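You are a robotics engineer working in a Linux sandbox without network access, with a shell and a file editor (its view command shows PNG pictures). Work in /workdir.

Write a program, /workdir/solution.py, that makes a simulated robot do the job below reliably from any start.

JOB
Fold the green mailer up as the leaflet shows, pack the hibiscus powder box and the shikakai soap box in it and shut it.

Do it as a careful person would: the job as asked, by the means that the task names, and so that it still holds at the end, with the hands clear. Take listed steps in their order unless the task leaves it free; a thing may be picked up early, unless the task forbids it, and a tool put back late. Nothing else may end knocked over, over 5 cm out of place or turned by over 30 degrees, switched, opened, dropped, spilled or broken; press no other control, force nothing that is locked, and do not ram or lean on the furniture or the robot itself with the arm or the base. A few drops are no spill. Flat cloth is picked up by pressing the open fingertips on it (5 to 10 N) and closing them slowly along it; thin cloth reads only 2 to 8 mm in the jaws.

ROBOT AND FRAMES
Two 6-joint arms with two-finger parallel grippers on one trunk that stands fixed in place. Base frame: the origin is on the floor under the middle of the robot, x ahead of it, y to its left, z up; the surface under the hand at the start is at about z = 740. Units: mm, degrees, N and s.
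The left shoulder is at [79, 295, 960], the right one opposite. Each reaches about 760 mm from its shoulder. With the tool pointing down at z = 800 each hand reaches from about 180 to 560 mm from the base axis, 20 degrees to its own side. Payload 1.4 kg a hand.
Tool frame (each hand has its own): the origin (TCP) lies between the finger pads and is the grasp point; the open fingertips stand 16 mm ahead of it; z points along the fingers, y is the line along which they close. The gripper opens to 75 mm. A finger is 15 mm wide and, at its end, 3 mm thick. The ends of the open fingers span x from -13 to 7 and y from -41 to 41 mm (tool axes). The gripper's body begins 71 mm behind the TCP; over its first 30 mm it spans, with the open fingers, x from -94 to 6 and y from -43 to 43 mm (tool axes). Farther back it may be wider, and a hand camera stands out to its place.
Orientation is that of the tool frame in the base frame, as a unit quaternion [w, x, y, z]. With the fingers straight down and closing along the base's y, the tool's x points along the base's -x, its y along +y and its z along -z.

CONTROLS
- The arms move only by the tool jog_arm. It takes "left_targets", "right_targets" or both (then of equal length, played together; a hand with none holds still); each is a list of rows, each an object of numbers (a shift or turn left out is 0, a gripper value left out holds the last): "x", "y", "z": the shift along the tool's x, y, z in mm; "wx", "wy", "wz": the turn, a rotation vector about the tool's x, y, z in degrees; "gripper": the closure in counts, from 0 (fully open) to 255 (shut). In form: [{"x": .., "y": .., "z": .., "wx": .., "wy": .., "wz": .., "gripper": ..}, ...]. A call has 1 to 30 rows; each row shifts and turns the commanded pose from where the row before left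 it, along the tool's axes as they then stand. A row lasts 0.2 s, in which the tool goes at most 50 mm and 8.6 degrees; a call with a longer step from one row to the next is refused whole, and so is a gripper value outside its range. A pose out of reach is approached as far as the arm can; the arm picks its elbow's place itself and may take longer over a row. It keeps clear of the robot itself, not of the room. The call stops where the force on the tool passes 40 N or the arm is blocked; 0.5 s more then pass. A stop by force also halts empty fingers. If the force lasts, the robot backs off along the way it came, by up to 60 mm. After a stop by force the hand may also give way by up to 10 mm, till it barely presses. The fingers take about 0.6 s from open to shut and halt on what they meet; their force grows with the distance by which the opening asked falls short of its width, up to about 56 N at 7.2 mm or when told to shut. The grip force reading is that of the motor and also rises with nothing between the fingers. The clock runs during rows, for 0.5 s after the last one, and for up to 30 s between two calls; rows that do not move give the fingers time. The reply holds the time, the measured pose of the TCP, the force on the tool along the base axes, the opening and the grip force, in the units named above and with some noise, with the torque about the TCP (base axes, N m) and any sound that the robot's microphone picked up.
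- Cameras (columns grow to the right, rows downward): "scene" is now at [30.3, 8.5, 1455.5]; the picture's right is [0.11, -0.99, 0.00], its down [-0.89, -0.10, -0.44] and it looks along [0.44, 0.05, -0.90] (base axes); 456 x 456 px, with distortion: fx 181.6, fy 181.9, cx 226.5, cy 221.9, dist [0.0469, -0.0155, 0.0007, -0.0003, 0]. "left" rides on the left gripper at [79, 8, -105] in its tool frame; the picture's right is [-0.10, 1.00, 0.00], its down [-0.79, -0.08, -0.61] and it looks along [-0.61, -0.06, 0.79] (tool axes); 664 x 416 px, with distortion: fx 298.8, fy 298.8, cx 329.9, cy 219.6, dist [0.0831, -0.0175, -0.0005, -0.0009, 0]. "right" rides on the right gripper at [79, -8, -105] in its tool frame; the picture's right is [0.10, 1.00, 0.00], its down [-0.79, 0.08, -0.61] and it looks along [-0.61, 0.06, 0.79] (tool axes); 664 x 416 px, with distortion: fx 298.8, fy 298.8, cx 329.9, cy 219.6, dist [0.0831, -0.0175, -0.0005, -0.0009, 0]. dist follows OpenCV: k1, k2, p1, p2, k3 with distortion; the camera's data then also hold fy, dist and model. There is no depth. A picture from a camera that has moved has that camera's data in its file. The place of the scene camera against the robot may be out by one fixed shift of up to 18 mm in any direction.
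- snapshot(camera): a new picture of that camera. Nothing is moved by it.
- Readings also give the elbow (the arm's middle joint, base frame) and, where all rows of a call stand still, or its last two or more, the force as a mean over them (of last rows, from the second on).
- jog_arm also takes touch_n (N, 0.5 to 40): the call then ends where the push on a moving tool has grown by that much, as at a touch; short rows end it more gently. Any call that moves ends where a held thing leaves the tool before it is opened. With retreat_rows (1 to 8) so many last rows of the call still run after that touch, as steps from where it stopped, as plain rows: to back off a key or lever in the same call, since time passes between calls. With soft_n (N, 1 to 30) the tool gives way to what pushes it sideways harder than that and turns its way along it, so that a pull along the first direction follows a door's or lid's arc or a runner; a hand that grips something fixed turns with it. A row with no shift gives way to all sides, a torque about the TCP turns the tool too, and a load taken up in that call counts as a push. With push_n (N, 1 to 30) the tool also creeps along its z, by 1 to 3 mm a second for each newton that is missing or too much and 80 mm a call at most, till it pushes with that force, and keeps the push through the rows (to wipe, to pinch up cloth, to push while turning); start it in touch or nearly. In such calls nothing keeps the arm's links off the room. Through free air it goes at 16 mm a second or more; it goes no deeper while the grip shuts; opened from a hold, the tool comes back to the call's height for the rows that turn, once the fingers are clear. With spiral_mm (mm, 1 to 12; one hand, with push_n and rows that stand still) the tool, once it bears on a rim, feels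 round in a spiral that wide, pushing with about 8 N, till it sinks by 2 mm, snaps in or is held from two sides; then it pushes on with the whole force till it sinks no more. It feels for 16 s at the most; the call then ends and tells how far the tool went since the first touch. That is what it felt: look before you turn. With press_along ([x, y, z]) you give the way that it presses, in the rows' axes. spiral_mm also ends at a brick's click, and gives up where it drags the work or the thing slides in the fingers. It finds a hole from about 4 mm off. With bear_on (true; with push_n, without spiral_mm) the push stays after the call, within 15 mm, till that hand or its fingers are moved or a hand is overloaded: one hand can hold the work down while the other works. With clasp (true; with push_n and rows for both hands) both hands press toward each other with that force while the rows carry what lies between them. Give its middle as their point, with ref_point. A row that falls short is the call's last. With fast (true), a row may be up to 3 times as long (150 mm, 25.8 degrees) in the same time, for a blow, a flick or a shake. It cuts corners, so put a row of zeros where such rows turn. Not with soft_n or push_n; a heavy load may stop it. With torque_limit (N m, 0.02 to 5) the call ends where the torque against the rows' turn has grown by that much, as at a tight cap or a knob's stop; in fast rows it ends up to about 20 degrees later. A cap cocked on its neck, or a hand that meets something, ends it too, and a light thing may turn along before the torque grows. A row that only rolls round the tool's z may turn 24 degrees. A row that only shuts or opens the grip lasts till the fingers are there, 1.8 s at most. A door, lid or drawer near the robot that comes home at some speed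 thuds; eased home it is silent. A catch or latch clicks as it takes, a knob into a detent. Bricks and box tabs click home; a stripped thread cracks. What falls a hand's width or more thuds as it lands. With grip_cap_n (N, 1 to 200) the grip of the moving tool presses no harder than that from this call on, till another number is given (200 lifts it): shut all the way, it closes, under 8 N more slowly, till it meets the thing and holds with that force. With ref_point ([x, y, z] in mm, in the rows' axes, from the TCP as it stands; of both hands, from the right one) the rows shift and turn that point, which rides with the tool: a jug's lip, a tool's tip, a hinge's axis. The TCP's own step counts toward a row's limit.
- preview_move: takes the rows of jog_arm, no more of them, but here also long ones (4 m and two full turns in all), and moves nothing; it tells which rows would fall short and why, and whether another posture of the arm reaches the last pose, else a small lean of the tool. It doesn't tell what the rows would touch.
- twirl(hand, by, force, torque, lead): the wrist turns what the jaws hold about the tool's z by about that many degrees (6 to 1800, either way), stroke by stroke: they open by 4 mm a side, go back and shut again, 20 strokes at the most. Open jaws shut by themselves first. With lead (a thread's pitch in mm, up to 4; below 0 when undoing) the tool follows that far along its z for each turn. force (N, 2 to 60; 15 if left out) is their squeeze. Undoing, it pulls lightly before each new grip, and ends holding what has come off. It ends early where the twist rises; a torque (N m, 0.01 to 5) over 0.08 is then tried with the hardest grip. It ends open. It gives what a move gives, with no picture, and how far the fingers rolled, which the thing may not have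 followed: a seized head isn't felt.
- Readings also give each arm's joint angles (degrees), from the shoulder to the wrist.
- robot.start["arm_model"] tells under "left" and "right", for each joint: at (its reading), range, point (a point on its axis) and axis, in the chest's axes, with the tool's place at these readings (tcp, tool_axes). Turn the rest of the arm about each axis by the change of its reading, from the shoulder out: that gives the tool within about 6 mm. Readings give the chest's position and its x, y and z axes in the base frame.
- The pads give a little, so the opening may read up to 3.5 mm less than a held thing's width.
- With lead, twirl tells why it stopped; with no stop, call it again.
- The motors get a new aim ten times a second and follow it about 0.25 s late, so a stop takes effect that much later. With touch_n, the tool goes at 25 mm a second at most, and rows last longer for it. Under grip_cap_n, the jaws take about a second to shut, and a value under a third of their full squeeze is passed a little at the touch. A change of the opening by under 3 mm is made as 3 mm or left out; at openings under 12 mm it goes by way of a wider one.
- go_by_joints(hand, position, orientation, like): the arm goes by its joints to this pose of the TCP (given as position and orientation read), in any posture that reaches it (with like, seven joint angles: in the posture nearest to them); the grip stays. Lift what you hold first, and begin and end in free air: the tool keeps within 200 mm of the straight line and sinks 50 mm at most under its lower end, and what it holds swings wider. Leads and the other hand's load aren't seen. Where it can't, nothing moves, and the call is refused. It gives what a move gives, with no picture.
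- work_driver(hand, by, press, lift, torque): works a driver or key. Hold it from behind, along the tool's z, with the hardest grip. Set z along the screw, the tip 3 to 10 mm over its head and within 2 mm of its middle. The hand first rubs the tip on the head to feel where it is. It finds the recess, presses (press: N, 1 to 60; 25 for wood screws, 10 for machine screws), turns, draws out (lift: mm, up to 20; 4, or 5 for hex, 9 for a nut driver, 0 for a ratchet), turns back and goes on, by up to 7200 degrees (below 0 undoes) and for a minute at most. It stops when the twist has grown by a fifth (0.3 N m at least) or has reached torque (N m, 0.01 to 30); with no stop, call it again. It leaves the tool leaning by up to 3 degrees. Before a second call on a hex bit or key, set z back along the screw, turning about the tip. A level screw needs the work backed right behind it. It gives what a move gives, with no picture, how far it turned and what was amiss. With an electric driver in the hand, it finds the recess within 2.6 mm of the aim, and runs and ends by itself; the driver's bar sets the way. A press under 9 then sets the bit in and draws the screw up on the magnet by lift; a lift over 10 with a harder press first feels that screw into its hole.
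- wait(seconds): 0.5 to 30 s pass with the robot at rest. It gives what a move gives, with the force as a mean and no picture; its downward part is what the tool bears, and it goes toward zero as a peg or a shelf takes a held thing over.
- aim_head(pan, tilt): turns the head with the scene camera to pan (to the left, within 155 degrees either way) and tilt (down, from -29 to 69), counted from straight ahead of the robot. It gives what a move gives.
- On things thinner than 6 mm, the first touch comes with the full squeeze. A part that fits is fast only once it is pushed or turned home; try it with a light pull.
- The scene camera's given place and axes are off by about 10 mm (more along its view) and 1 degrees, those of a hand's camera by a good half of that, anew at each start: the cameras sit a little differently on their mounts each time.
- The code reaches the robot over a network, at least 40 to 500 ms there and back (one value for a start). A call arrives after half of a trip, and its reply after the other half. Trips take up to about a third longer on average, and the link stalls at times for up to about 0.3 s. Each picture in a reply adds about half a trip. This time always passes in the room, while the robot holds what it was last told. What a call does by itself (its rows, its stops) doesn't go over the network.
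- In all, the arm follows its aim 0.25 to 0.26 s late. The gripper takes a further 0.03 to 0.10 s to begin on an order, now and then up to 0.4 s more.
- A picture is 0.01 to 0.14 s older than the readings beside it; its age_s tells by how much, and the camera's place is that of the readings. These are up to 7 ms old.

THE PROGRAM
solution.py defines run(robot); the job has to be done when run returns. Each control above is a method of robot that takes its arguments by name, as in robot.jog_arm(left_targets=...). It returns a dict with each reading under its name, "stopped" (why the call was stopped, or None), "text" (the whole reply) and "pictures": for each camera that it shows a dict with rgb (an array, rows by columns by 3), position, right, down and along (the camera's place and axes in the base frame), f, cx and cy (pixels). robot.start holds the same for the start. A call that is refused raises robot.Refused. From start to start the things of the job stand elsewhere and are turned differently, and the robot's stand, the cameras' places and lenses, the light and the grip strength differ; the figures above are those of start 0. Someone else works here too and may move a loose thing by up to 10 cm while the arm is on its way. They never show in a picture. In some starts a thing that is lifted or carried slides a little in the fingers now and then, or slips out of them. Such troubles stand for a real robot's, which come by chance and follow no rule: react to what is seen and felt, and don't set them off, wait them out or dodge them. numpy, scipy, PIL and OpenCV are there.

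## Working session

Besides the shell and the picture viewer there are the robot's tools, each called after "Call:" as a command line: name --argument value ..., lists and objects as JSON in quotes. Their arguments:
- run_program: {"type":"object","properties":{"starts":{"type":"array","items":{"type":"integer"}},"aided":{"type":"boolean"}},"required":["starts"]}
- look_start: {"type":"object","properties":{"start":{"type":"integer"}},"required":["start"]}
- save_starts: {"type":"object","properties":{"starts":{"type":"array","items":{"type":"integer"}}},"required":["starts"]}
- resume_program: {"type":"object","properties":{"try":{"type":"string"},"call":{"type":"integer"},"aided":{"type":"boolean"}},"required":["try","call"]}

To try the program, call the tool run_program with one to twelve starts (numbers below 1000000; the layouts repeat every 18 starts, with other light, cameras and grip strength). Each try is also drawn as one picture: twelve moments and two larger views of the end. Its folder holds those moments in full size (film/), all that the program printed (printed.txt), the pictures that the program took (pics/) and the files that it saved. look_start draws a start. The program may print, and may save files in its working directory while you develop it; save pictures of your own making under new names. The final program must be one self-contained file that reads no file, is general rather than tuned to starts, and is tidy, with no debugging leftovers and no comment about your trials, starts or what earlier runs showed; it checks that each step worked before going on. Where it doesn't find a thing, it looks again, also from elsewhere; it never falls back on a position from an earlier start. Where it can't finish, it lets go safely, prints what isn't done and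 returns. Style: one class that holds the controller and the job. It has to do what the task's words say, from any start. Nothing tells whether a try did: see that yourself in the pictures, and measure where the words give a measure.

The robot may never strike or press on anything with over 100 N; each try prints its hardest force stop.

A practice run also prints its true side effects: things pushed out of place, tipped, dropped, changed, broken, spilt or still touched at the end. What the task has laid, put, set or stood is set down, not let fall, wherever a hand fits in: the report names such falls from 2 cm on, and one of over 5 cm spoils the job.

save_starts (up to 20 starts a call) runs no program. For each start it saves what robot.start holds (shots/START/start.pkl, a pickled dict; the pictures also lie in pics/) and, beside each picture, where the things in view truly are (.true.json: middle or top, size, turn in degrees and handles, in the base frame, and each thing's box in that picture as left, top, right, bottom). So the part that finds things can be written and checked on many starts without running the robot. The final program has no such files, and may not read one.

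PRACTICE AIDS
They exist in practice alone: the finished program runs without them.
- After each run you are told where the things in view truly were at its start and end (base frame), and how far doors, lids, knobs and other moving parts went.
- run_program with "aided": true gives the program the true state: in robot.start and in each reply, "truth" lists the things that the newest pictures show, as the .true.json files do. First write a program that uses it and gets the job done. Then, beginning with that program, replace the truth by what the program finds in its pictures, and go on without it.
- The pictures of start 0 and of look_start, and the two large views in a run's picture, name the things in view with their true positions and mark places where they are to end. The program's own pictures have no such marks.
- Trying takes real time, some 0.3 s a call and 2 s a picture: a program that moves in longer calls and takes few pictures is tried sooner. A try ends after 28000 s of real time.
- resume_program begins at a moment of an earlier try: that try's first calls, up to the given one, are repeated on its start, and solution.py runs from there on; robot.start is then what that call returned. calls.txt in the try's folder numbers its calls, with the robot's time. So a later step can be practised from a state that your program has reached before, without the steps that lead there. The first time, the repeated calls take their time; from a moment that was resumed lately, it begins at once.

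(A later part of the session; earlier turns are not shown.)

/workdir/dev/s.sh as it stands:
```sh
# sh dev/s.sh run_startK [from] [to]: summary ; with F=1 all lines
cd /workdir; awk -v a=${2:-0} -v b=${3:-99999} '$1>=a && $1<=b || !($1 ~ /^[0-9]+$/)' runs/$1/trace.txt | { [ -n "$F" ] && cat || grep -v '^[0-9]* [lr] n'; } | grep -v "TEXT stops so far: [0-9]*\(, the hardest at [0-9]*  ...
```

Call:
run_program --starts '[36,37,42,45,46,49,50,53,57,76]' --aided true

```text
start 36: the program ran to its end; ended at 2622 s after 1101 calls; force stops 0; side effects: none; picture: runs/092_start36/film.png
truly, at the start (base frame, mm): green mailer middle [368.0, -146.0, 741.0], turned -59.0 degrees; hibiscus powder box middle [463.0, 191.0, 749.0], turned -136.0 degrees; green mailer inside top [371.0, -144.0, 743.0], turned -59.0 degrees; shikakai soap box middle [361.0, 300.0, 749.0], turned -36.0 degrees; green mailer front wall middle [292.0, -190.0, 741.0], turned to 0.0 degrees (shut 90.0, open 0.0); green mailer left outer wall middle [304.0, -38.0, 741.0], turned to -0.0 degrees (shut 90.0, open 0.0); green mailer left front ear middle [235.0, -91.0, 741.0], turned to -0.0 degrees (shut 90.0, open 0.0); green mailer left wall top middle [286.0, -8.0, 741.0], turned to 0.0 degrees (shut 90.0, open 0.0); green mailer left inner wall middle [269.0, 22.0, 741.0], turned to 0.0 degrees (shut 90.0, open 0.0); green mailer back wall middle [444.0, -101.0, 741.0], turned to -0.0 degrees (shut 90.0, open 0.0); green mailer left back ear middle [384.0, -3.0, 741.0], turned to 0.0 degrees (shut 90.0, open 0.0); green mailer left lid wing middle [465.0, 34.0, 741.0], turned to 0.0 degrees (shut 90.0, open 0.0); green mailer right front ear middle [352.0, -289.0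, 741.0], turned to -0.0 degrees (shut 90.0, open 0.0); green mailer right outer wall middle [431.0, -253.0, 741.0], turned to -0.0 degrees (shut 90.0, open 0.0); green mailer right back ear middle [501.0, -201.0, 741.0], turned to 0.0 degrees (shut 90.0, open 0.0); green mailer lid middle [518.0, -57.0, 741.0], turned to -0.0 degrees (shut 90.0, open 0.0)
truly, at the end (base frame, mm): green mailer middle [409.0, 28.0, 741.0], turned -96.0 degrees; hibiscus powder box middle [595.0, 304.0, 749.0], turned 154.0 degrees; green mailer inside top [413.0, 27.0, 743.0], turned -96.0 degrees; shikakai soap box middle [520.0, 366.0, 749.0], turned 14.0 degrees; green mailer right wall top middle [395.0, -104.0, 795.0], turned to 35.4 degrees (shut 90.0, open 0.0); green mailer left front ear middle [386.0, 119.0, 773.0], turned to 93.7 degrees (shut 90.0, open 0.0); green mailer right inner wall middle [398.0, -75.0, 808.0], turned to 73.6 degrees (shut 90.0, open 0.0); green mailer left lid wing middle [494.0, 125.0, 858.0], turned to 0.1 degrees (shut 90.0, open 0.0); green mailer right lid wing middle [470.0, -84.0, 859.0], turned to 4.8 degrees (shut 90.0, open 0.0); green mailer left inner wall middle [430.0, 221.0, 742.0], turned to -0.1 degrees (shut 90.0, open 0.0); green mailer left wall top middle [426.0, 187.0, 742.0], turned to -0.2 degrees (shut 90.0, open 0.0); green mailer left outer wall middle [423.0, 152.0, 742.0], turned to 0.4 degrees (shut 90.0, open 0.0); green mailer right front ear middle [367.0, -58.0, 773.0], turned to 89.5 degrees (shut 90.0, open 0.0); green mailer right outer wall middle [397.0, -84.0, 766.0], turned to 51.9 degrees (shut 90.0, open 0.0); green mailer left back ear middle [455.0, 116.0, 775.0], turned to 83.8 degrees (shut 90.0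, open 0.0); green mailer front wall middle [351.0, 34.0, 773.0], turned to 86.8 degrees (shut 90.0, open 0.0)
truly, parts that move: green mailer front wall turns from 90 (shut) to 0 (open) degrees: 0 at the start, 0 to 145.3 on the way, 86.8 at the end; green mailer left outer wall turns from 90 (shut) to 0 (open) degrees: -0 at the start, -0.1 to 0.7 on the way, 0.4 at the end; green mailer left front ear turns from 90 (shut) to 0 (open) degrees: -0 at the start, -20.4 to 158.5 on the way, 93.7 at the end; green mailer left wall top turns from 90 (shut) to 0 (open) degrees: 0 at the start, -0.3 to 0 on the way, -0.2 at the end; green mailer left inner wall turns from 90 (shut) to 0 (open) degrees: 0 at the start, -0.1 to 0.3 on the way, -0.1 at the end; green mailer back wall turns from 90 (shut) to 0 (open) degrees: -0 at the start, -0.1 to 90.9 on the way, 81.1 at the end; green mailer left back ear turns from 90 (shut) to 0 (open) degrees: 0 at the start, -11.8 to 142.7 on the way, 83.8 at the end; green mailer left lid wing turns from 90 (shut) to 0 (open) degrees: 0 at the start, 0 to 0.8 on the way, 0.1 at the end
Not finished (stopped in row 6 (right hand): the arm was blocked; the commanded pose is now the measured one): the right side is not locked; the left side is not locked; the hibiscus powder box is not packed; the shikakai soap box is not packed; the right wing is not in; the left wing is not in; the lid is not shut

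start 37: the program ran to its end; ended at 2180 s after 942 calls; force stops 0; side effects: none; picture: runs/092_start37/film.png
truly, at the start (base frame, mm): green mailer middle [467.0, -44.0, 741.0], turned -109.0 degrees; hibiscus powder box middle [455.0, 336.0, 749.0], turned -143.0 degrees; green mailer inside top [471.0, -45.0, 743.0], turned -109.0 degrees; shikakai soap box middle [368.0, 225.0, 749.0], turned -47.0 degrees; folded uniform shorts middle [428.0, -567.0, 763.0], turned -90.0 degrees; folded uniform shorts middle [416.0, -576.0, 747.0], turned -91.0 degrees; green mailer left front ear middle [423.0, 93.0, 741.0], turned to -0.0 degrees (shut 90.0, open 0.0); green mailer right inner wall middle [403.0, -227.0, 741.0], turned to 0.0 degrees (shut 90.0, open 0.0); green mailer right wall top middle [414.0, -195.0, 741.0], turned to 0.0 degrees (shut 90.0, open 0.0); green mailer left inner wall middle [531.0, 139.0, 741.0], turned to 0.0 degrees (shut 90.0, open 0.0); green mailer left wall top middle [520.0, 107.0, 741.0], turned to 0.0 degrees (shut 90.0, open 0.0); green mailer left outer wall middle [508.0, 74.0, 741.0], turned to -0.0 degrees (shut 90.0, open 0.0); green mailer front wall middle [384.0, -15.0, 741.0], turned to 0.0 degrees (shut 90.0, open 0.0); green mailer right outer wall middle [426.0, -162.0, 741.0], turned to -0.0 degrees (shut 90.0, open 0.0); green mailer right front ear middle [347.0, -124.0, 741.0], turned to -0.0 degrees (shut 90.0, open 0.0); green mailer right back ear middle [511.0, -181.0, 741.0], turned to 0.0 degrees (shut 90.0, open 0.0)
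truly, at the end (base frame, mm): green mailer middle [504.0, -24.0, 741.0], turned -66.0 degrees; green mailer left wall top middle [467.0, 58.0, 805.0], turned to 80.3 degrees (shut 90.0, open 0.0); green mailer front wall middle [452.0, -47.0, 773.0], turned to 89.5 degrees (shut 90.0, open 0.0); green mailer left outer wall middle [465.0, 61.0, 773.0], turned to 89.6 degrees (shut 90.0, open 0.0); green mailer tuck flap middle [455.0, -46.0, 772.0], turned to 88.2 degrees (shut 90.0, open 0.0); green mailer left inner wall middle [468.0, 55.0, 775.0], turned to 98.9 degrees (shut 90.0, open 0.0); green mailer left lid wing middle [471.0, 51.0, 779.0], turned to 91.8 degrees (shut 90.0, open 0.0); green mailer right wall top middle [541.0, -106.0, 805.0], turned to 79.4 degrees (shut 90.0, open 0.0); folded uniform shorts middle [428.0, -567.0, 763.0], turned -90.0 degrees; green mailer right inner wall middle [540.0, -102.0, 775.0], turned to 99.9 degrees (shut 90.0, open 0.0); green mailer right outer wall middle [543.0, -109.0, 773.0], turned to 89.7 degrees (shut 90.0, open 0.0); folded uniform shorts middle [416.0, -576.0, 747.0], turned -91.0 degrees; green mailer lid middle [504.0, -24.0, 802.0], turned to 91.4 degrees (shut 90.0, open 0.0)
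truly, parts that move: green mailer left front ear turns from 90 (shut) to 0 (open) degrees: -0 at the start, -27.6 to 155.9 on the way, 89.5 at the end; green mailer right inner wall turns from 90 (shut) to 0 (open) degrees: 0 at the start, 0 to 111.2 on the way, 99.9 at the end; green mailer right wall top turns from 90 (shut) to 0 (open) degrees: 0 at the start, -4.7 to 89.9 on the way, 79.4 at the end; green mailer left inner wall turns from 90 (shut) to 0 (open) degrees: 0 at the start, -0.1 to 110.7 on the way, 98.9 at the end; green mailer left wall top turns from 90 (shut) to 0 (open) degrees: 0 at the start, -2.6 to 99.1 on the way, 80.3 at the end; green mailer left outer wall turns from 90 (shut) to 0 (open) degrees: -0 at the start, -0.9 to 90.4 on the way, 89.6 at the end; green mailer front wall turns from 90 (shut) to 0 (open) degrees: 0 at the start, 0 to 147.8 on the way, 89.5 at the end; green mailer right outer wall turns from 90 (shut) to 0 (open) degrees: -0 at the start, -0.6 to 90.5 on the way, 89.7 at the end

start 42: the program ran to its end; ended at 2261 s after 884 calls; force stops 0; side effects: none; picture: runs/092_start42/film.png
truly, at the start (base frame, mm): green mailer middle [433.0, -152.0, 741.0], turned 119.0 degrees; hibiscus powder box middle [472.0, 302.0, 749.0], turned 44.0 degrees; green mailer inside top [429.0, -154.0, 743.0], turned 119.0 degrees; shikakai soap box middle [348.0, 223.0, 749.0], turned -91.0 degrees; green mailer right back ear middle [301.0, -93.0, 741.0], turned to 0.0 degrees (shut 90.0, open 0.0); green mailer back wall middle [355.0, -195.0, 741.0], turned to -0.0 degrees (shut 90.0, open 0.0); green mailer right outer wall middle [372.0, -43.0, 741.0], turned to -0.0 degrees (shut 90.0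, open 0.0); green mailer right lid wing middle [229.0, -145.0, 741.0], turned to 0.0 degrees (shut 90.0, open 0.0); green mailer right wall top middle [355.0, -12.0, 741.0], turned to 0.0 degrees (shut 90.0, open 0.0); green mailer lid middle [280.0, -237.0, 741.0], turned to -0.0 degrees (shut 90.0, open 0.0); green mailer right inner wall middle [338.0, 18.0, 741.0], turned to 0.0 degrees (shut 90.0, open 0.0); green mailer right front ear middle [453.0, -9.0, 741.0], turned to -0.0 degrees (shut 90.0, open 0.0); green mailer front wall middle [509.0, -109.0, 741.0], turned to 0.0 degrees (shut 90.0, open 0.0); green mailer tuck flap middle [208.0, -277.0, 741.0], turned to -0.0 degrees (shut 90.0, open 0.0); green mailer left back ear middle [412.0, -295.0, 741.0], turned to 0.0 degrees (shut 90.0, open 0.0); green mailer left lid wing middle [331.0, -329.0, 741.0], turned to 0.0 degrees (shut 90.0, open 0.0)
truly, at the end (base frame, mm): green mailer middle [472.0, 65.0, 741.0], turned -70.0 degrees; green mailer left wall top middle [442.0, 150.0, 805.0], turned to 83.2 degrees (shut 90.0, open 0.0); green mailer left outer wall middle [441.0, 153.0, 773.0], turned to 89.6 degrees (shut 90.0, open 0.0); green mailer left inner wall middle [443.0, 146.0, 774.0], turned to 96.1 degrees (shut 90.0, open 0.0); green mailer left lid wing middle [446.0, 142.0, 779.0], turned to 93.0 degrees (shut 90.0, open 0.0); green mailer lid middle [473.0, 65.0, 802.0], turned to 91.4 degrees (shut 90.0, open 0.0); green mailer front wall middle [419.0, 46.0, 773.0], turned to 89.5 degrees (shut 90.0, open 0.0); green mailer tuck flap middle [421.0, 47.0, 772.0], turned to 88.1 degrees (shut 90.0, open 0.0); green mailer right wall top middle [502.0, -20.0, 805.0], turned to 78.5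 degrees (shut 90.0, open 0.0); green mailer back wall middle [525.0, 84.0, 773.0], turned to 90.9 degrees (shut 90.0, open 0.0); folded uniform shorts middle [378.0, -617.0, 763.0], turned -90.0 degrees
truly, parts that move: green mailer right back ear turns from 90 (shut) to 0 (open) degrees: 0 at the start, -11 to 147.8 on the way, 89.5 at the end; green mailer back wall turns from 90 (shut) to 0 (open) degrees: -0 at the start, -0.1 to 92.4 on the way, 90.9 at the end; green mailer right outer wall turns from 90 (shut) to 0 (open) degrees: -0 at the start, -0.8 to 90.5 on the way, 89.7 at the end; green mailer right lid wing turns from 90 (shut) to 0 (open) degrees: 0 at the start, 0 to 155.8 on the way, 93 at the end; green mailer right wall top turns from 90 (shut) to 0 (open) degrees: 0 at the start, -2.7 to 89.9 on the way, 78.5 at the end; green mailer lid turns from 90 (shut) to 0 (open) degrees: -0 at the start, -1.6 to 91.5 on the way, 91.4 at the end; green mailer right inner wall turns from 90 (shut) to 0 (open) degrees: 0 at the start, -0.1 to 111.5 on the way, 100.7 at the end; green mailer right front ear turns from 90 (shut) to 0 (open) degrees: -0 at the start, -22.3 to 162.6 on the way, 89.5 at the end

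start 45: the program ran to its end; ended at 1950 s after 815 calls; force stops 0; side effects: none; picture: runs/092_start45/film.png
truly, at the start (base frame, mm): green mailer middle [365.0, -117.0, 741.0], turned -73.0 degrees; hibiscus powder box middle [602.0, 274.0, 749.0], turned -70.0 degrees; green mailer inside top [369.0, -116.0, 743.0], turned -73.0 degrees; shikakai soap box middle [567.0, 148.0, 749.0], turned 17.0 degrees; green mailer left inner wall middle [307.0, 69.0, 741.0], turned to 0.0 degrees (shut 90.0, open 0.0); green mailer front wall middle [281.0, -143.0, 741.0], turned to 0.0 degrees (shut 90.0, open 0.0); green mailer left wall top middle [318.0, 36.0, 741.0], turned to 0.0 degrees (shut 90.0, open 0.0); green mailer left back ear middle [414.0, 19.0, 741.0], turned to 0.0 degrees (shut 90.0, open 0.0); green mailer right front ear middle [316.0, -252.0, 741.0], turned to -0.0 degrees (shut 90.0, open 0.0); green mailer left outer wall middle [328.0, 3.0, 741.0], turned to -0.0 degrees (shut 90.0, open 0.0); green mailer left front ear middle [248.0, -33.0, 741.0], turned to -0.0 degrees (shut 90.0, open 0.0); green mailer right outer wall middle [402.0, -236.0, 741.0], turned to -0.0 degrees (shut 90.0, open 0.0); green mailer back wall middle [449.0, -91.0, 741.0], turned to -0.0 degrees (shut 90.0, open 0.0); green mailer left lid wing middle [501.0, 35.0, 741.0], turned to 0.0 degrees (shut 90.0, open 0.0); green mailer right wall top middle [412.0, -270.0, 741.0], turned to 0.0 degrees (shut 90.0, open 0.0); green mailer right back ear middle [482.0, -201.0, 741.0], turned to 0.0 degrees (shut 90.0, open 0.0)
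truly, at the end (base frame, mm): green mailer right wall top middle [436.0, -87.0, 805.0], turned to 80.2 degrees (shut 90.0, open 0.0); green mailer right outer wall middle [435.0, -90.0, 773.0], turned to 89.6 degrees (shut 90.0, open 0.0); green mailer right inner wall middle [437.0, -83.0, 775.0], turned to 99.1 degrees (shut 90.0, open 0.0); green mailer right lid wing middle [440.0, -78.0, 780.0], turned to 93.3 degrees (shut 90.0, open 0.0); green mailer left wall top middle [501.0, 81.0, 805.0], turned to 81.7 degrees (shut 90.0, open 0.0); green mailer front wall middle [415.0, 18.0, 773.0], turned to 89.4 degrees (shut 90.0, open 0.0); green mailer tuck flap middle [418.0, 17.0, 774.0], turned to 89.5 degrees (shut 90.0, open 0.0); green mailer left lid wing middle [498.0, 72.0, 780.0], turned to 93.0 degrees (shut 90.0, open 0.0); green mailer left outer wall middle [502.0, 84.0, 773.0], turned to 89.6 degrees (shut 90.0, open 0.0); green mailer left inner wall middle [499.0, 78.0, 775.0], turned to 97.6 degrees (shut 90.0, open 0.0); green mailer lid middle [469.0, -3.0, 804.0], turned to 90.1 degrees (shut 90.0, open 0.0); folded uniform shorts middle [378.0, -617.0, 763.0], turned -90.0 degrees
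truly, parts that move: green mailer left inner wall turns from 90 (shut) to 0 (open) degrees: 0 at the start, 0 to 102.3 on the way, 97.6 at the end; green mailer front wall turns from 90 (shut) to 0 (open) degrees: 0 at the start, 0 to 145.7 on the way, 89.4 at the end; green mailer left wall top turns from 90 (shut) to 0 (open) degrees: 0 at the start, -2.5 to 99.2 on the way, 81.7 at the end; green mailer left back ear turns from 90 (shut) to 0 (open) degrees: 0 at the start, -13.1 to 145.2 on the way, 89.5 at the end; green mailer right front ear turns from 90 (shut) to 0 (open) degrees: -0 at the start, -21.3 to 155.6 on the way, 89.5 at the end; green mailer left outer wall turns from 90 (shut) to 0 (open) degrees: -0 at the start, -0.2 to 90.4 on the way, 89.6 at the end; green mailer left front ear turns from 90 (shut) to 0 (open) degrees: -0 at the start, -21.3 to 154.8 on the way, 89.5 at the end; green mailer right outer wall turns from 90 (shut) to 0 (open) degrees: -0 at the start, -0.4 to 90.4 on the way, 89.6 at the end

start 46: the program ran to its end; ended at 153 s after 75 calls; force stops 0; side effects: none; picture: runs/092_start46/film.png
truly, at the start (base frame, mm): green mailer middle [458.0, -79.0, 741.0], turned -144.0 degrees; hibiscus powder box middle [381.0, 92.0, 749.0], turned 30.0 degrees; green mailer inside top [460.0, -82.0, 743.0], turned -144.0 degrees; shikakai soap box middle [479.0, 154.0, 749.0], turned 81.0 degrees; green mailer right outer wall middle [357.0, -153.0, 741.0], turned to -0.0 degrees (shut 90.0, open 0.0); green mailer right wall top middle [329.0, -173.0, 741.0], turned to 0.0 degrees (shut 90.0, open 0.0); green mailer right inner wall middle [301.0, -193.0, 741.0], turned to 0.0 degrees (shut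 90.0, open 0.0); green mailer right back ear middle [416.0, -217.0, 741.0], turned to 0.0 degrees (shut 90.0, open 0.0); green mailer right front ear middle [314.0, -77.0, 741.0], turned to -0.0 degrees (shut 90.0, open 0.0); green mailer back wall middle [510.0, -150.0, 741.0], turned to -0.0 degrees (shut 90.0, open 0.0); green mailer front wall middle [406.0, -8.0, 741.0], turned to 0.0 degrees (shut 90.0, open 0.0); green mailer right lid wing middle [476.0, -282.0, 741.0], turned to 0.0 degrees (shut 90.0, open 0.0); green mailer left front ear middle [500.0, 59.0, 741.0], turned to -0.0 degrees (shut 90.0, open 0.0); green mailer lid middle [561.0, -220.0, 741.0], turned to -0.0 degrees (shut 90.0, open 0.0); green mailer left outer wall middle [559.0, -5.0, 741.0], turned to -0.0 degrees (shut 90.0, open 0.0); green mailer left back ear middle [602.0, -81.0, 741.0], turned to 0.0 degrees (shut 90.0, open 0.0)
truly, at the end (base frame, mm): green mailer middle [458.0, -79.0, 741.0], turned -144.0 degrees; hibiscus powder box middle [381.0, 92.0, 749.0], turned 30.0 degrees; green mailer inside top [460.0, -82.0, 743.0], turned -144.0 degrees; shikakai soap box middle [479.0, 154.0, 749.0], turned 81.0 degrees; green mailer right inner wall middle [301.0, -193.0, 741.0], turned to 0.0 degrees (shut 90.0, open 0.0); green mailer right wall top middle [329.0, -173.0, 741.0], turned to 0.0 degrees (shut 90.0, open 0.0); green mailer right outer wall middle [357.0, -153.0, 741.0], turned to -0.0 degrees (shut 90.0, open 0.0); green mailer right back ear middle [416.0, -217.0, 741.0], turned to 0.0 degrees (shut 90.0, open 0.0); green mailer right front ear middle [314.0, -77.0, 741.0], turned to -0.0 degrees (shut 90.0, open 0.0); green mailer right lid wing middle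 [476.0, -282.0, 741.0], turned to 0.0 degrees (shut 90.0, open 0.0); green mailer back wall middle [510.0, -150.0, 741.0], turned to -0.0 degrees (shut 90.0, open 0.0); green mailer front wall middle [406.0, -8.0, 741.0], turned to 0.0 degrees (shut 90.0, open 0.0); green mailer lid middle [561.0, -220.0, 741.0], turned to -0.0 degrees (shut 90.0, open 0.0); folded uniform shorts middle [378.0, -617.0, 763.0], turned -90.0 degrees
truly, parts that move: green mailer right outer wall turns from 90 (shut) to 0 (open) degrees: -0 at the start, -0 to -0 on the way, -0 at the end; green mailer right wall top turns from 90 (shut) to 0 (open) degrees: 0 at the start, 0 to 0 on the way, 0 at the end; green mailer right inner wall turns from 90 (shut) to 0 (open) degrees: 0 at the start, 0 to 0 on the way, 0 at the end; green mailer right back ear turns from 90 (shut) to 0 (open) degrees: 0 at the start, 0 to 0 on the way, 0 at the end; green mailer right front ear turns from 90 (shut) to 0 (open) degrees: -0 at the start, -0 to -0 on the way, -0 at the end; green mailer back wall turns from 90 (shut) to 0 (open) degrees: -0 at the start, -0 to -0 on the way, -0 at the end; green mailer front wall turns from 90 (shut) to 0 (open) degrees: 0 at the start, 0 to 0 on the way, 0 at the end; green mailer right lid wing turns from 90 (shut) to 0 (open) degrees: 0 at the start, 0 to 0 on the way, 0 at the end
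Not finished (the cameras could not be calibrated): the front wall is not up; the lid is not lifted; the back wall is not up; the right ears are not in; the left ears are not in; the right side is not locked; the left side is not locked; the hibiscus powder box is not packed; the shikakai soap box is not packed; the right wing is not in; the left wing is not in; the lid is not shut

start 49: the program ran to its end; ended at 2463 s after 1081 calls; force stops 0; side effects: none; picture: runs/092_start49/film.png
truly, at the start (base frame, mm): green mailer middle [409.0, -35.0, 741.0], turned -80.0 degrees; hibiscus powder box middle [502.0, 205.0, 749.0], turned 17.0 degrees; green mailer inside top [413.0, -35.0, 743.0], turned -80.0 degrees; shikakai soap box middle [372.0, 252.0, 749.0], turned -177.0 degrees; green mailer left inner wall middle [376.0, 156.0, 741.0], turned to 0.0 degrees (shut 90.0, open 0.0); green mailer left wall top middle [382.0, 122.0, 741.0], turned to 0.0 degrees (shut 90.0, open 0.0); folded uniform shorts middle [378.0, -617.0, 763.0], turned -90.0 degrees; green mailer left outer wall middle [388.0, 88.0, 741.0], turned to -0.0 degrees (shut 90.0, open 0.0); folded uniform shorts middle [366.0, -627.0, 747.0], turned -91.0 degrees; green mailer left front ear middle [304.0, 63.0, 741.0], turned to -0.0 degrees (shut 90.0, open 0.0); green mailer left back ear middle [475.0, 93.0, 741.0], turned to 0.0 degrees (shut 90.0, open 0.0); green mailer right inner wall middle [442.0, -227.0, 741.0], turned to 0.0 degrees (shut 90.0, open 0.0); green mailer right front ear middle [343.0, -163.0, 741.0], turned to -0.0 degrees (shut 90.0, open 0.0); green mailer right wall top middle [436.0, -193.0, 741.0], turned to 0.0 degrees (shut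 90.0, open 0.0); green mailer left lid wing middle [563.0, 98.0, 741.0], turned to 0.0 degrees (shut 90.0, open 0.0); green mailer front wall middle [323.0, -50.0, 741.0], turned to 0.0 degrees (shut 90.0, open 0.0)
truly, at the end (base frame, mm): green mailer left wall top middle [430.0, 60.0, 805.0], turned to 81.0 degrees (shut 90.0, open 0.0); green mailer right wall top middle [485.0, -112.0, 805.0], turned to 78.0 degrees (shut 90.0, open 0.0); green mailer left outer wall middle [429.0, 63.0, 773.0], turned to 89.6 degrees (shut 90.0, open 0.0); green mailer front wall middle [404.0, -43.0, 773.0], turned to 89.5 degrees (shut 90.0, open 0.0); green mailer tuck flap middle [407.0, -42.0, 772.0], turned to 88.1 degrees (shut 90.0, open 0.0); green mailer left inner wall middle [431.0, 56.0, 775.0], turned to 98.2 degrees (shut 90.0, open 0.0); green mailer left lid wing middle [434.0, 52.0, 779.0], turned to 92.7 degrees (shut 90.0, open 0.0); green mailer right outer wall middle [486.0, -115.0, 773.0], turned to 89.7 degrees (shut 90.0, open 0.0); green mailer right lid wing middle [484.0, -102.0, 779.0], turned to 93.7 degrees (shut 90.0, open 0.0); green mailer right inner wall middle [484.0, -108.0, 775.0], turned to 101.2 degrees (shut 90.0, open 0.0); green mailer lid middle [458.0, -26.0, 802.0], turned to 91.5 degrees (shut 90.0, open 0.0); folded uniform shorts middle [378.0, -617.0, 763.0], turned -90.0 degrees
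truly, parts that move: green mailer left inner wall turns from 90 (shut) to 0 (open) degrees: 0 at the start, -0.1 to 108.9 on the way, 98.2 at the end; green mailer left wall top turns from 90 (shut) to 0 (open) degrees: 0 at the start, -2.6 to 99.1 on the way, 81 at the end; green mailer left outer wall turns from 90 (shut) to 0 (open) degrees: -0 at the start, -4.4 to 90.5 on the way, 89.6 at the end; green mailer left front ear turns from 90 (shut) to 0 (open) degrees: -0 at the start, -19.6 to 156.5 on the way, 89.5 at the end; green mailer left back ear turns from 90 (shut) to 0 (open) degrees: 0 at the start, -7.8 to 146.2 on the way, 89.5 at the end; green mailer right inner wall turns from 90 (shut) to 0 (open) degrees: 0 at the start, 0 to 110.2 on the way, 101.2 at the end; green mailer right front ear turns from 90 (shut) to 0 (open) degrees: -0 at the start, -19.6 to 163.5 on the way, 89.5 at the end; green mailer right wall top turns from 90 (shut) to 0 (open) degrees: 0 at the start, -2.7 to 89.8 on the way, 78 at the end

start 50: the program ran to its end; ended at 1856 s after 811 calls; force stops 0; side effects: none; picture: runs/092_start50/film.png
truly, at the start (base frame, mm): green mailer middle [435.0, -46.0, 741.0], turned -114.0 degrees; hibiscus powder box middle [675.0, 173.0, 749.0], turned -32.0 degrees; green mailer inside top [438.0, -47.0, 743.0], turned -114.0 degrees; shikakai soap box middle [438.0, 260.0, 749.0], turned 25.0 degrees; green mailer left front ear middle [401.0, 94.0, 741.0], turned to -0.0 degrees (shut 90.0, open 0.0); folded uniform shorts middle [428.0, -567.0, 763.0], turned -90.0 degrees; folded uniform shorts middle [416.0, -576.0, 747.0], turned -91.0 degrees; green mailer front wall middle [354.0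, -10.0, 741.0], turned to 0.0 degrees (shut 90.0, open 0.0); green mailer left outer wall middle [485.0, 69.0, 741.0], turned to -0.0 degrees (shut 90.0, open 0.0); green mailer left wall top middle [499.0, 101.0, 741.0], turned to 0.0 degrees (shut 90.0, open 0.0); green mailer left inner wall middle [512.0, 132.0, 741.0], turned to 0.0 degrees (shut 90.0, open 0.0); green mailer right inner wall middle [357.0, -223.0, 741.0], turned to 0.0 degrees (shut 90.0, open 0.0); green mailer right wall top middle [371.0, -192.0, 741.0], turned to 0.0 degrees (shut 90.0, open 0.0); green mailer right front ear middle [309.0, -116.0, 741.0], turned to -0.0 degrees (shut 90.0, open 0.0); green mailer right outer wall middle [385.0, -160.0, 741.0], turned to -0.0 degrees (shut 90.0, open 0.0); green mailer left back ear middle [560.0, 25.0, 741.0], turned to 0.0 degrees (shut 90.0, open 0.0)
truly, at the end (base frame, mm): green mailer right wall top middle [434.0, -94.0, 805.0], turned to 79.8 degrees (shut 90.0, open 0.0); green mailer right outer wall middle [433.0, -97.0, 773.0], turned to 89.6 degrees (shut 90.0, open 0.0); green mailer right inner wall middle [436.0, -90.0, 775.0], turned to 99.4 degrees (shut 90.0, open 0.0); green mailer right lid wing middle [438.0, -85.0, 779.0], turned to 92.6 degrees (shut 90.0, open 0.0); green mailer left wall top middle [497.0, 75.0, 805.0], turned to 80.1 degrees (shut 90.0, open 0.0); green mailer front wall middle [412.0, 11.0, 773.0], turned to 89.3 degrees (shut 90.0, open 0.0); green mailer tuck flap middle [415.0, 10.0, 772.0], turned to 88.3 degrees (shut 90.0, open 0.0); green mailer left outer wall middle [498.0, 79.0, 773.0], turned to 89.6 degrees (shut 90.0, open 0.0); green mailer left lid wing middle [495.0, 66.0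, 779.0], turned to 92.6 degrees (shut 90.0, open 0.0); green mailer left inner wall middle [496.0, 72.0, 775.0], turned to 99.2 degrees (shut 90.0, open 0.0); green mailer lid middle [466.0, -9.0, 802.0], turned to 91.3 degrees (shut 90.0, open 0.0); folded uniform shorts middle [428.0, -567.0, 763.0], turned -90.0 degrees; folded uniform shorts middle [416.0, -576.0, 747.0], turned -91.0 degrees
truly, parts that move: green mailer left front ear turns from 90 (shut) to 0 (open) degrees: -0 at the start, -20.8 to 163.2 on the way, 89.5 at the end; green mailer front wall turns from 90 (shut) to 0 (open) degrees: 0 at the start, 0 to 145.5 on the way, 89.3 at the end; green mailer left outer wall turns from 90 (shut) to 0 (open) degrees: -0 at the start, -0.4 to 90.3 on the way, 89.6 at the end; green mailer left wall top turns from 90 (shut) to 0 (open) degrees: 0 at the start, -2.4 to 99 on the way, 80.1 at the end; green mailer left inner wall turns from 90 (shut) to 0 (open) degrees: 0 at the start, 0 to 113.7 on the way, 99.2 at the end; green mailer right inner wall turns from 90 (shut) to 0 (open) degrees: 0 at the start, 0 to 111 on the way, 99.4 at the end; green mailer right wall top turns from 90 (shut) to 0 (open) degrees: 0 at the start, -2.2 to 95.1 on the way, 79.8 at the end; green mailer right front ear turns from 90 (shut) to 0 (open) degrees: -0 at the start, -20.8 to 165.6 on the way, 89.5 at the end

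start 53: the program ran to its end; ended at 2186 s after 806 calls; force stops 0; side effects: none; picture: runs/092_start53/film.png
truly, at the start (base frame, mm): green mailer middle [475.0, -77.0, 741.0], turned 177.0 degrees; hibiscus powder box middle [591.0, 161.0, 749.0], turned 160.0 degrees; green mailer inside top [474.0, -81.0, 743.0], turned 177.0 degrees; shikakai soap box middle [363.0, 224.0, 749.0], turned 93.0 degrees; green mailer right front ear middle [365.0, 16.0, 741.0], turned to -0.0 degrees (shut 90.0, open 0.0); folded uniform shorts middle [378.0, -617.0, 763.0], turned -90.0 degrees; green mailer front wall middle [479.0, 11.0, 741.0], turned to 0.0 degrees (shut 90.0, open 0.0); folded uniform shorts middle [366.0, -626.0, 747.0], turned -91.0 degrees; green mailer right outer wall middle [350.0, -70.0, 741.0], turned to -0.0 degrees (shut 90.0, open 0.0); green mailer right wall top middle [315.0, -68.0, 741.0], turned to 0.0 degrees (shut 90.0, open 0.0); green mailer right inner wall middle [281.0, -66.0, 741.0], turned to 0.0 degrees (shut 90.0, open 0.0); green mailer tuck flap middle [460.0, -334.0, 741.0], turned to -0.0 degrees (shut 90.0, open 0.0); green mailer right lid wing middle [360.0, -246.0, 741.0], turned to 0.0 degrees (shut 90.0, open 0.0); green mailer left front ear middle [594.0, 3.0, 741.0], turned to -0.0 degrees (shut 90.0, open 0.0); green mailer lid middle [465.0, -251.0, 741.0], turned to -0.0 degrees (shut 90.0, open 0.0); green mailer right back ear middle [355.0, -157.0, 741.0], turned to 0.0 degrees (shut 90.0, open 0.0)
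truly, at the end (base frame, mm): green mailer middle [440.0, -25.0, 741.0], turned -97.0 degrees; green mailer right wall top middle [430.0, -114.0, 805.0], turned to 77.3 degrees (shut 90.0, open 0.0); green mailer right outer wall middle [430.0, -118.0, 773.0], turned to 89.7 degrees (shut 90.0, open 0.0); green mailer right inner wall middle [430.0, -111.0, 775.0], turned to 101.9 degrees (shut 90.0, open 0.0); green mailer right lid wing middle [432.0, -106.0, 779.0], turned to 92.3 degrees (shut 90.0, open 0.0); green mailer left wall top middle [451.0, 65.0, 805.0], turned to 80.8 degrees (shut 90.0, open 0.0); green mailer left outer wall middle [451.0, 68.0, 773.0], turned to 89.6 degrees (shut 90.0, open 0.0); green mailer front wall middle [384.0, -18.0, 773.0], turned to 89.4 degrees (shut 90.0, open 0.0); green mailer left inner wall middle [450.0, 61.0, 775.0], turned to 98.5 degrees (shut 90.0, open 0.0); green mailer tuck flap middle [387.0, -19.0, 772.0], turned to 88.2 degrees (shut 90.0, open 0.0); green mailer left lid wing middle [451.0, 55.0, 779.0], turned to 93.6 degrees (shut 90.0, open 0.0); green mailer lid middle [441.0, -25.0, 802.0], turned to 91.4 degrees (shut 90.0, open 0.0); green mailer back wall middle [496.0, -31.0, 773.0], turned to 91.0 degrees (shut 90.0, open 0.0); folded uniform shorts middle [378.0, -617.0, 763.0], turned -90.0 degrees
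truly, parts that move: green mailer right front ear turns from 90 (shut) to 0 (open) degrees: -0 at the start, -21.2 to 163.7 on the way, 89.5 at the end; green mailer front wall turns from 90 (shut) to 0 (open) degrees: 0 at the start, 0 to 145.6 on the way, 89.4 at the end; green mailer right outer wall turns from 90 (shut) to 0 (open) degrees: -0 at the start, -0.2 to 90.6 on the way, 89.7 at the end; green mailer right wall top turns from 90 (shut) to 0 (open) degrees: 0 at the start, -2.6 to 79.9 on the way, 77.3 at the end; green mailer right inner wall turns from 90 (shut) to 0 (open) degrees: 0 at the start, -0.1 to 109.3 on the way, 101.9 at the end; green mailer tuck flap turns from 90 (shut) to 0 (open) degrees: -0 at the start, -0 to 141.8 on the way, 88.2 at the end; green mailer right lid wing turns from 90 (shut) to 0 (open) degrees: 0 at the start, -2.5 to 154.6 on the way, 92.3 at the end; green mailer left front ear turns from 90 (shut) to 0 (open) degrees: -0 at the start, -21.2 to 158.1 on the way, 89.5 at the end

start 57: the program ran to its end; ended at 1913 s after 831 calls; force stops 0; side effects: none; picture: runs/092_start57/film.png
truly, at the start (base frame, mm): green mailer middle [320.0, -160.0, 741.0], turned -121.0 degrees; hibiscus powder box middle [612.0, -16.0, 749.0], turned -25.0 degrees; green mailer inside top [324.0, -162.0, 743.0], turned -121.0 degrees; shikakai soap box middle [559.0, 166.0, 749.0], turned 109.0 degrees; green mailer front wall middle [245.0, -115.0, 741.0], turned to 0.0 degrees (shut 90.0, open 0.0); green mailer right outer wall middle [256.0, -268.0, 741.0], turned to -0.0 degrees (shut 90.0, open 0.0); green mailer back wall middle [396.0, -205.0, 741.0], turned to -0.0 degrees (shut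 90.0, open 0.0); green mailer right front ear middle [187.0, -215.0, 741.0], turned to -0.0 degrees (shut 90.0, open 0.0); green mailer right wall top middle [238.0, -298.0, 741.0], turned to 0.0 degrees (shut 90.0, open 0.0); green mailer right back ear middle [336.0, -303.0, 741.0], turned to 0.0 degrees (shut 90.0, open 0.0); green mailer left outer wall middle [384.0, -53.0, 741.0], turned to -0.0 degrees (shut 90.0, open 0.0); green mailer left front ear middle [305.0, -17.0, 741.0], turned to -0.0 degrees (shut 90.0, open 0.0); green mailer right inner wall middle [221.0, -327.0, 741.0], turned to 0.0 degrees (shut 90.0, open 0.0); green mailer left back ear middle [453.0, -106.0, 741.0], turned to 0.0 degrees (shut 90.0, open 0.0); green mailer left wall top middle [402.0, -23.0, 741.0], turned to 0.0 degrees (shut 90.0, open 0.0); green mailer lid middle [470.0, -250.0, 741.0], turned to -0.0 degrees (shut 90.0, open 0.0)
truly, at the end (base frame, mm): green mailer middle [332.0, -295.0, 741.0], turned -141.0 degrees; hibiscus powder box middle [313.0, -316.0, 752.0], turned 129.0 degrees; green mailer inside top [335.0, -298.0, 743.0], turned -141.0 degrees; shikakai soap box middle [598.0, 266.0, 749.0], turned 151.0 degrees; green mailer tuck flap middle [369.0, -342.0, 942.0], turned to 0.3 degrees (shut 90.0, open 0.0); green mailer right lid wing middle [286.0, -406.0, 860.0], turned to 1.2 degrees (shut 90.0, open 0.0); green mailer lid middle [368.0, -341.0, 859.0], turned to -0.7 degrees (shut 90.0, open 0.0); green mailer right wall top middle [262.0, -351.0, 805.0], turned to 79.3 degrees (shut 90.0, open 0.0); green mailer right inner wall middle [264.0, -349.0, 775.0], turned to 99.9 degrees (shut 90.0, open 0.0); green mailer right outer wall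 middle [259.0, -353.0, 773.0], turned to 89.6 degrees (shut 90.0, open 0.0); green mailer front wall middle [297.0, -251.0, 773.0], turned to 89.7 degrees (shut 90.0, open 0.0); green mailer left lid wing middle [451.0, -275.0, 860.0], turned to -0.2 degrees (shut 90.0, open 0.0); green mailer left wall top middle [403.0, -239.0, 805.0], turned to 80.1 degrees (shut 90.0, open 0.0); green mailer back wall middle [367.0, -339.0, 773.0], turned to 89.5 degrees (shut 90.0, open 0.0); green mailer left inner wall middle [400.0, -241.0, 775.0], turned to 99.2 degrees (shut 90.0, open 0.0); green mailer left outer wall middle [405.0, -237.0, 773.0], turned to 89.6 degrees (shut 90.0, open 0.0)
truly, parts that move: green mailer front wall turns from 90 (shut) to 0 (open) degrees: 0 at the start, 0 to 145.6 on the way, 89.7 at the end; green mailer right outer wall turns from 90 (shut) to 0 (open) degrees: -0 at the start, -0.4 to 90.4 on the way, 89.6 at the end; green mailer back wall turns from 90 (shut) to 0 (open) degrees: -0 at the start, -0.1 to 91.4 on the way, 89.5 at the end; green mailer right front ear turns from 90 (shut) to 0 (open) degrees: -0 at the start, -21 to 157.7 on the way, 89.5 at the end; green mailer right wall top turns from 90 (shut) to 0 (open) degrees: 0 at the start, -2.4 to 92.4 on the way, 79.3 at the end; green mailer right back ear turns from 90 (shut) to 0 (open) degrees: 0 at the start, -11.5 to 142 on the way, 89.5 at the end; green mailer left outer wall turns from 90 (shut) to 0 (open) degrees: -0 at the start, -0.1 to 90.4 on the way, 89.6 at the end; green mailer left front ear turns from 90 (shut) to 0 (open) degrees: -0 at the start, -21 to 160.8 on the way, 89.5 at the end
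Not finished (the shikakai soap box cannot be reached): the shikakai soap box is not packed; the right wing is not in; the left wing is not in; the lid is not shut

start 76: the program ran to its end; ended at 2224 s after 1000 calls; force stops 1, the hardest at 40 N; side effects: none; picture: runs/092_start76/film.png
truly, at the start (base frame, mm): green mailer middle [387.0, -168.0, 741.0], turned 95.0 degrees; hibiscus powder box middle [606.0, 119.0, 749.0], turned 63.0 degrees; green mailer inside top [383.0, -168.0, 743.0], turned 95.0 degrees; shikakai soap box middle [569.0, -11.0, 749.0], turned 15.0 degrees; green mailer back wall middle [299.0, -175.0, 741.0], turned to -0.0 degrees (shut 90.0, open 0.0); green mailer lid middle [213.0, -182.0, 741.0], turned to -0.0 degrees (shut 90.0, open 0.0); green mailer right back ear middle [292.0, -60.0, 741.0], turned to 0.0 degrees (shut 90.0, open 0.0); green mailer right lid wing middle [205.0, -77.0, 741.0], turned to 0.0 degrees (shut 90.0, open 0.0); green mailer left back ear middle [310.0, -289.0, 741.0], turned to 0.0 degrees (shut 90.0, open 0.0); green mailer right outer wall middle [377.0, -43.0, 741.0], turned to -0.0 degrees (shut 90.0, open 0.0); green mailer left lid wing middle [222.0, -287.0, 741.0], turned to 0.0 degrees (shut 90.0, open 0.0); green mailer right wall top middle [374.0, -8.0, 741.0], turned to 0.0 degrees (shut 90.0, open 0.0); green mailer left outer wall middle [397.0, -292.0, 741.0], turned to -0.0 degrees (shut 90.0, open 0.0); green mailer front wall middle [475.0, -161.0, 741.0], turned to 0.0 degrees (shut 90.0, open 0.0); green mailer right inner wall middle [372.0, 26.0, 741.0], turned to 0.0 degrees (shut 90.0, open 0.0); green mailer right front ear middle [464.0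, -46.0, 741.0], turned to -0.0 degrees (shut 90.0, open 0.0)
truly, at the end (base frame, mm): green mailer front wall middle [463.0, -65.0, 773.0], turned to 89.4 degrees (shut 90.0, open 0.0); green mailer tuck flap middle [466.0, -64.0, 773.0], turned to 89.0 degrees (shut 90.0, open 0.0); green mailer left wall top middle [478.0, 40.0, 805.0], turned to 82.6 degrees (shut 90.0, open 0.0); green mailer right wall top middle [551.0, -125.0, 805.0], turned to 78.8 degrees (shut 90.0, open 0.0); folded uniform shorts middle [-28.0, -492.0, 763.0], turned -135.0 degrees; green mailer left outer wall middle [477.0, 43.0, 773.0], turned to 89.6 degrees (shut 90.0, open 0.0); green mailer left inner wall middle [480.0, 37.0, 774.0], turned to 96.7 degrees (shut 90.0, open 0.0); uniform shorts middle [193.0, -619.0, 767.0], its own corners (two of the hem, then the upper outer ends) [[220.0, -641.0, 746.0], [230.0, -648.0, 753.0], [161.0, -671.0, 745.0], [114.0, -564.0, 747.0]], the middle of its top edge [79.0, -647.0, 749.0], 34% lying open; green mailer left lid wing middle [483.0, 32.0, 780.0], turned to 92.7 degrees (shut 90.0, open 0.0); green mailer lid middle [515.0, -42.0, 803.0], turned to 90.6 degrees (shut 90.0, open 0.0); green mailer right inner wall middle [550.0, -121.0, 775.0], turned to 100.4 degrees (shut 90.0, open 0.0); folded uniform shorts middle [-43.0, -489.0, 747.0], turned -136.0 degrees; green mailer right outer wall middle [553.0, -128.0, 773.0], turned to 89.7 degrees (shut 90.0, open 0.0); washing tray middle [182.0, -628.0, 762.0], turned -135.0 degrees
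truly, parts that move: green mailer back wall turns from 90 (shut) to 0 (open) degrees: -0 at the start, -0.1 to 91.2 on the way, 90.9 at the end; green mailer lid turns from 90 (shut) to 0 (open) degrees: -0 at the start, -1.6 to 91.5 on the way, 90.6 at the end; green mailer right back ear turns from 90 (shut) to 0 (open) degrees: 0 at the start, -11.8 to 142.9 on the way, 89.5 at the end; green mailer right lid wing turns from 90 (shut) to 0 (open) degrees: 0 at the start, 0 to 153.8 on the way, 91.8 at the end; green mailer left back ear turns from 90 (shut) to 0 (open) degrees: 0 at the start, -11.8 to 145.4 on the way, 89.5 at the end; green mailer right outer wall turns from 90 (shut) to 0 (open) degrees: -0 at the start, -2.1 to 90.5 on the way, 89.7 at the end; green mailer left lid wing turns from 90 (shut) to 0 (open) degrees: 0 at the start, -3.6 to 155.1 on the way, 92.7 at the end; green mailer right wall top turns from 90 (shut) to 0 (open) degrees: 0 at the start, -2.5 to 89.3 on the way, 78.8 at the end
```

```bash
cd /workdir; for s in 37 42 45 49 50 53 76; do echo -n "== $s: "; n=$(grep "SAVE the lid is not shut" runs/092_start$s/trace.txt | head -1 | cut -d' ' -f1); sh dev/s.sh 092_start$s $n | grep -E "LOOK.* lid=|PREP|SETB|EXPER" | sed -e 's/.*LOOK.* lid=\([0-9\/]*\).*/L\1/; s/.*PREP.*/P/; s/^[0-9]* //' | tr '\n' ' '; echo; awk '/> squeeze_flap tuck/{c=1} c&&/ n[0-9]+ g/{n++; if(n>=3 && $0!~/ n1 /){if(k==1)print; k++}} k>=2{c=0;k=0;n=0}' runs/092_start$s/trace.txt | sed -e 's/ mv[^ ]*//' | cut -c1-120; done; echo; W=120 sh dev/s.sh 092_start46 | head -20; ls runs/092_start46/v | tr '\n' ' '
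```

```text
== 37: P SETBACK the tuck flap did not fold L0/5 L0/4 L0/4 L0/4 P L0/4 L90 EXPERIMENT L90 L79 P L90 
783 r n15 g20,40,154 e1,-23,18 F8,-2,14 op44.3/2 lid=15 tuck=74  
863 l n14 g20,24,151 e4,-11,20 F5,-2,14 op44.9/0 lid=12 tuck=84  
== 42: P L88/91 EXPERIMENT L90 L83 P L90 
807 l n13 g20,39,154 e5,-16,20 F3,1,14 op44.2/1 lid=10 tuck=83  
== 45: P L90 EXPERIMENT L91 L90 
755 r n15 g20,39,153 e11,-19,-9 F2,-3,1 op44.2/1 lid=11 tuck=119  
== 49: P SETBACK stopped in row 3 (left hand): the held thing left the tool; the commanded pose is now the measured one SETBACK stopped in row 3 (left hand): the held thing left the tool; the commanded pose is now the measured one SETBACK stopped in row 1 (left hand): the held thing left the tool; the commanded pose is now the measured one SETBACK stopped in row 8 (left hand): the held thing left the tool; the commanded pose is now the measured one L91 EXPERIMENT L90 L86 P L90 
1001 l n13 g20,35,153 e7,-14,17 F7,-5,10 op44.9/1 lid=12 tuck=84  
== 50: P L90 EXPERIMENT L91 L80 P L90 
734 r n15 g20,40,154 e6,-19,17 F3,-0,13 op44.4/2 lid=12 tuck=82  
== 53: P SETBACK stopped in row 9 (right hand): the held thing left the tool; the commanded pose is now the measured one L91 EXPERIMENT L91 L81 P L92 
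727 r n12 g20,40,154 e4,-19,18 F4,-2,13 op44.3/2 tuck=79 lid=13  
== 76: P SETBACK the tuck flap did not fold L0/4 L0/4 P L0/4 L90 EXPERIMENT L90 L91 
892 l n13 g20,39,154 e6,-16,18 F4,0,15 op45.2/2 lid=14 tuck=78  
941 l n15 g20,25,151 e5,-12,22 F7,-3,12 op44.8/1 lid=12 tuck=81  

73 > recover
75 END real139
0004.pkl 0005.pkl 0007.pkl 0009.pkl 0011.pkl 0013.pkl 0015.pkl 0017.pkl 0019.pkl 0021.pkl 0024.pkl 0026.pkl 0028.pkl 0030.pkl 0032.pkl 0034.pkl 0036.pkl 0038.pkl 0040.pkl 0041.pkl 0043.pkl 0045.pkl 0047.pkl 0049.pkl 0051.pkl 0052.pkl 0054.pkl 0056.pkl 0058.pkl 0060.pkl 0062.pkl 0063.pkl 0065.pkl 0067.pkl 0069.pkl 0071.pkl 0073.pkl 
```

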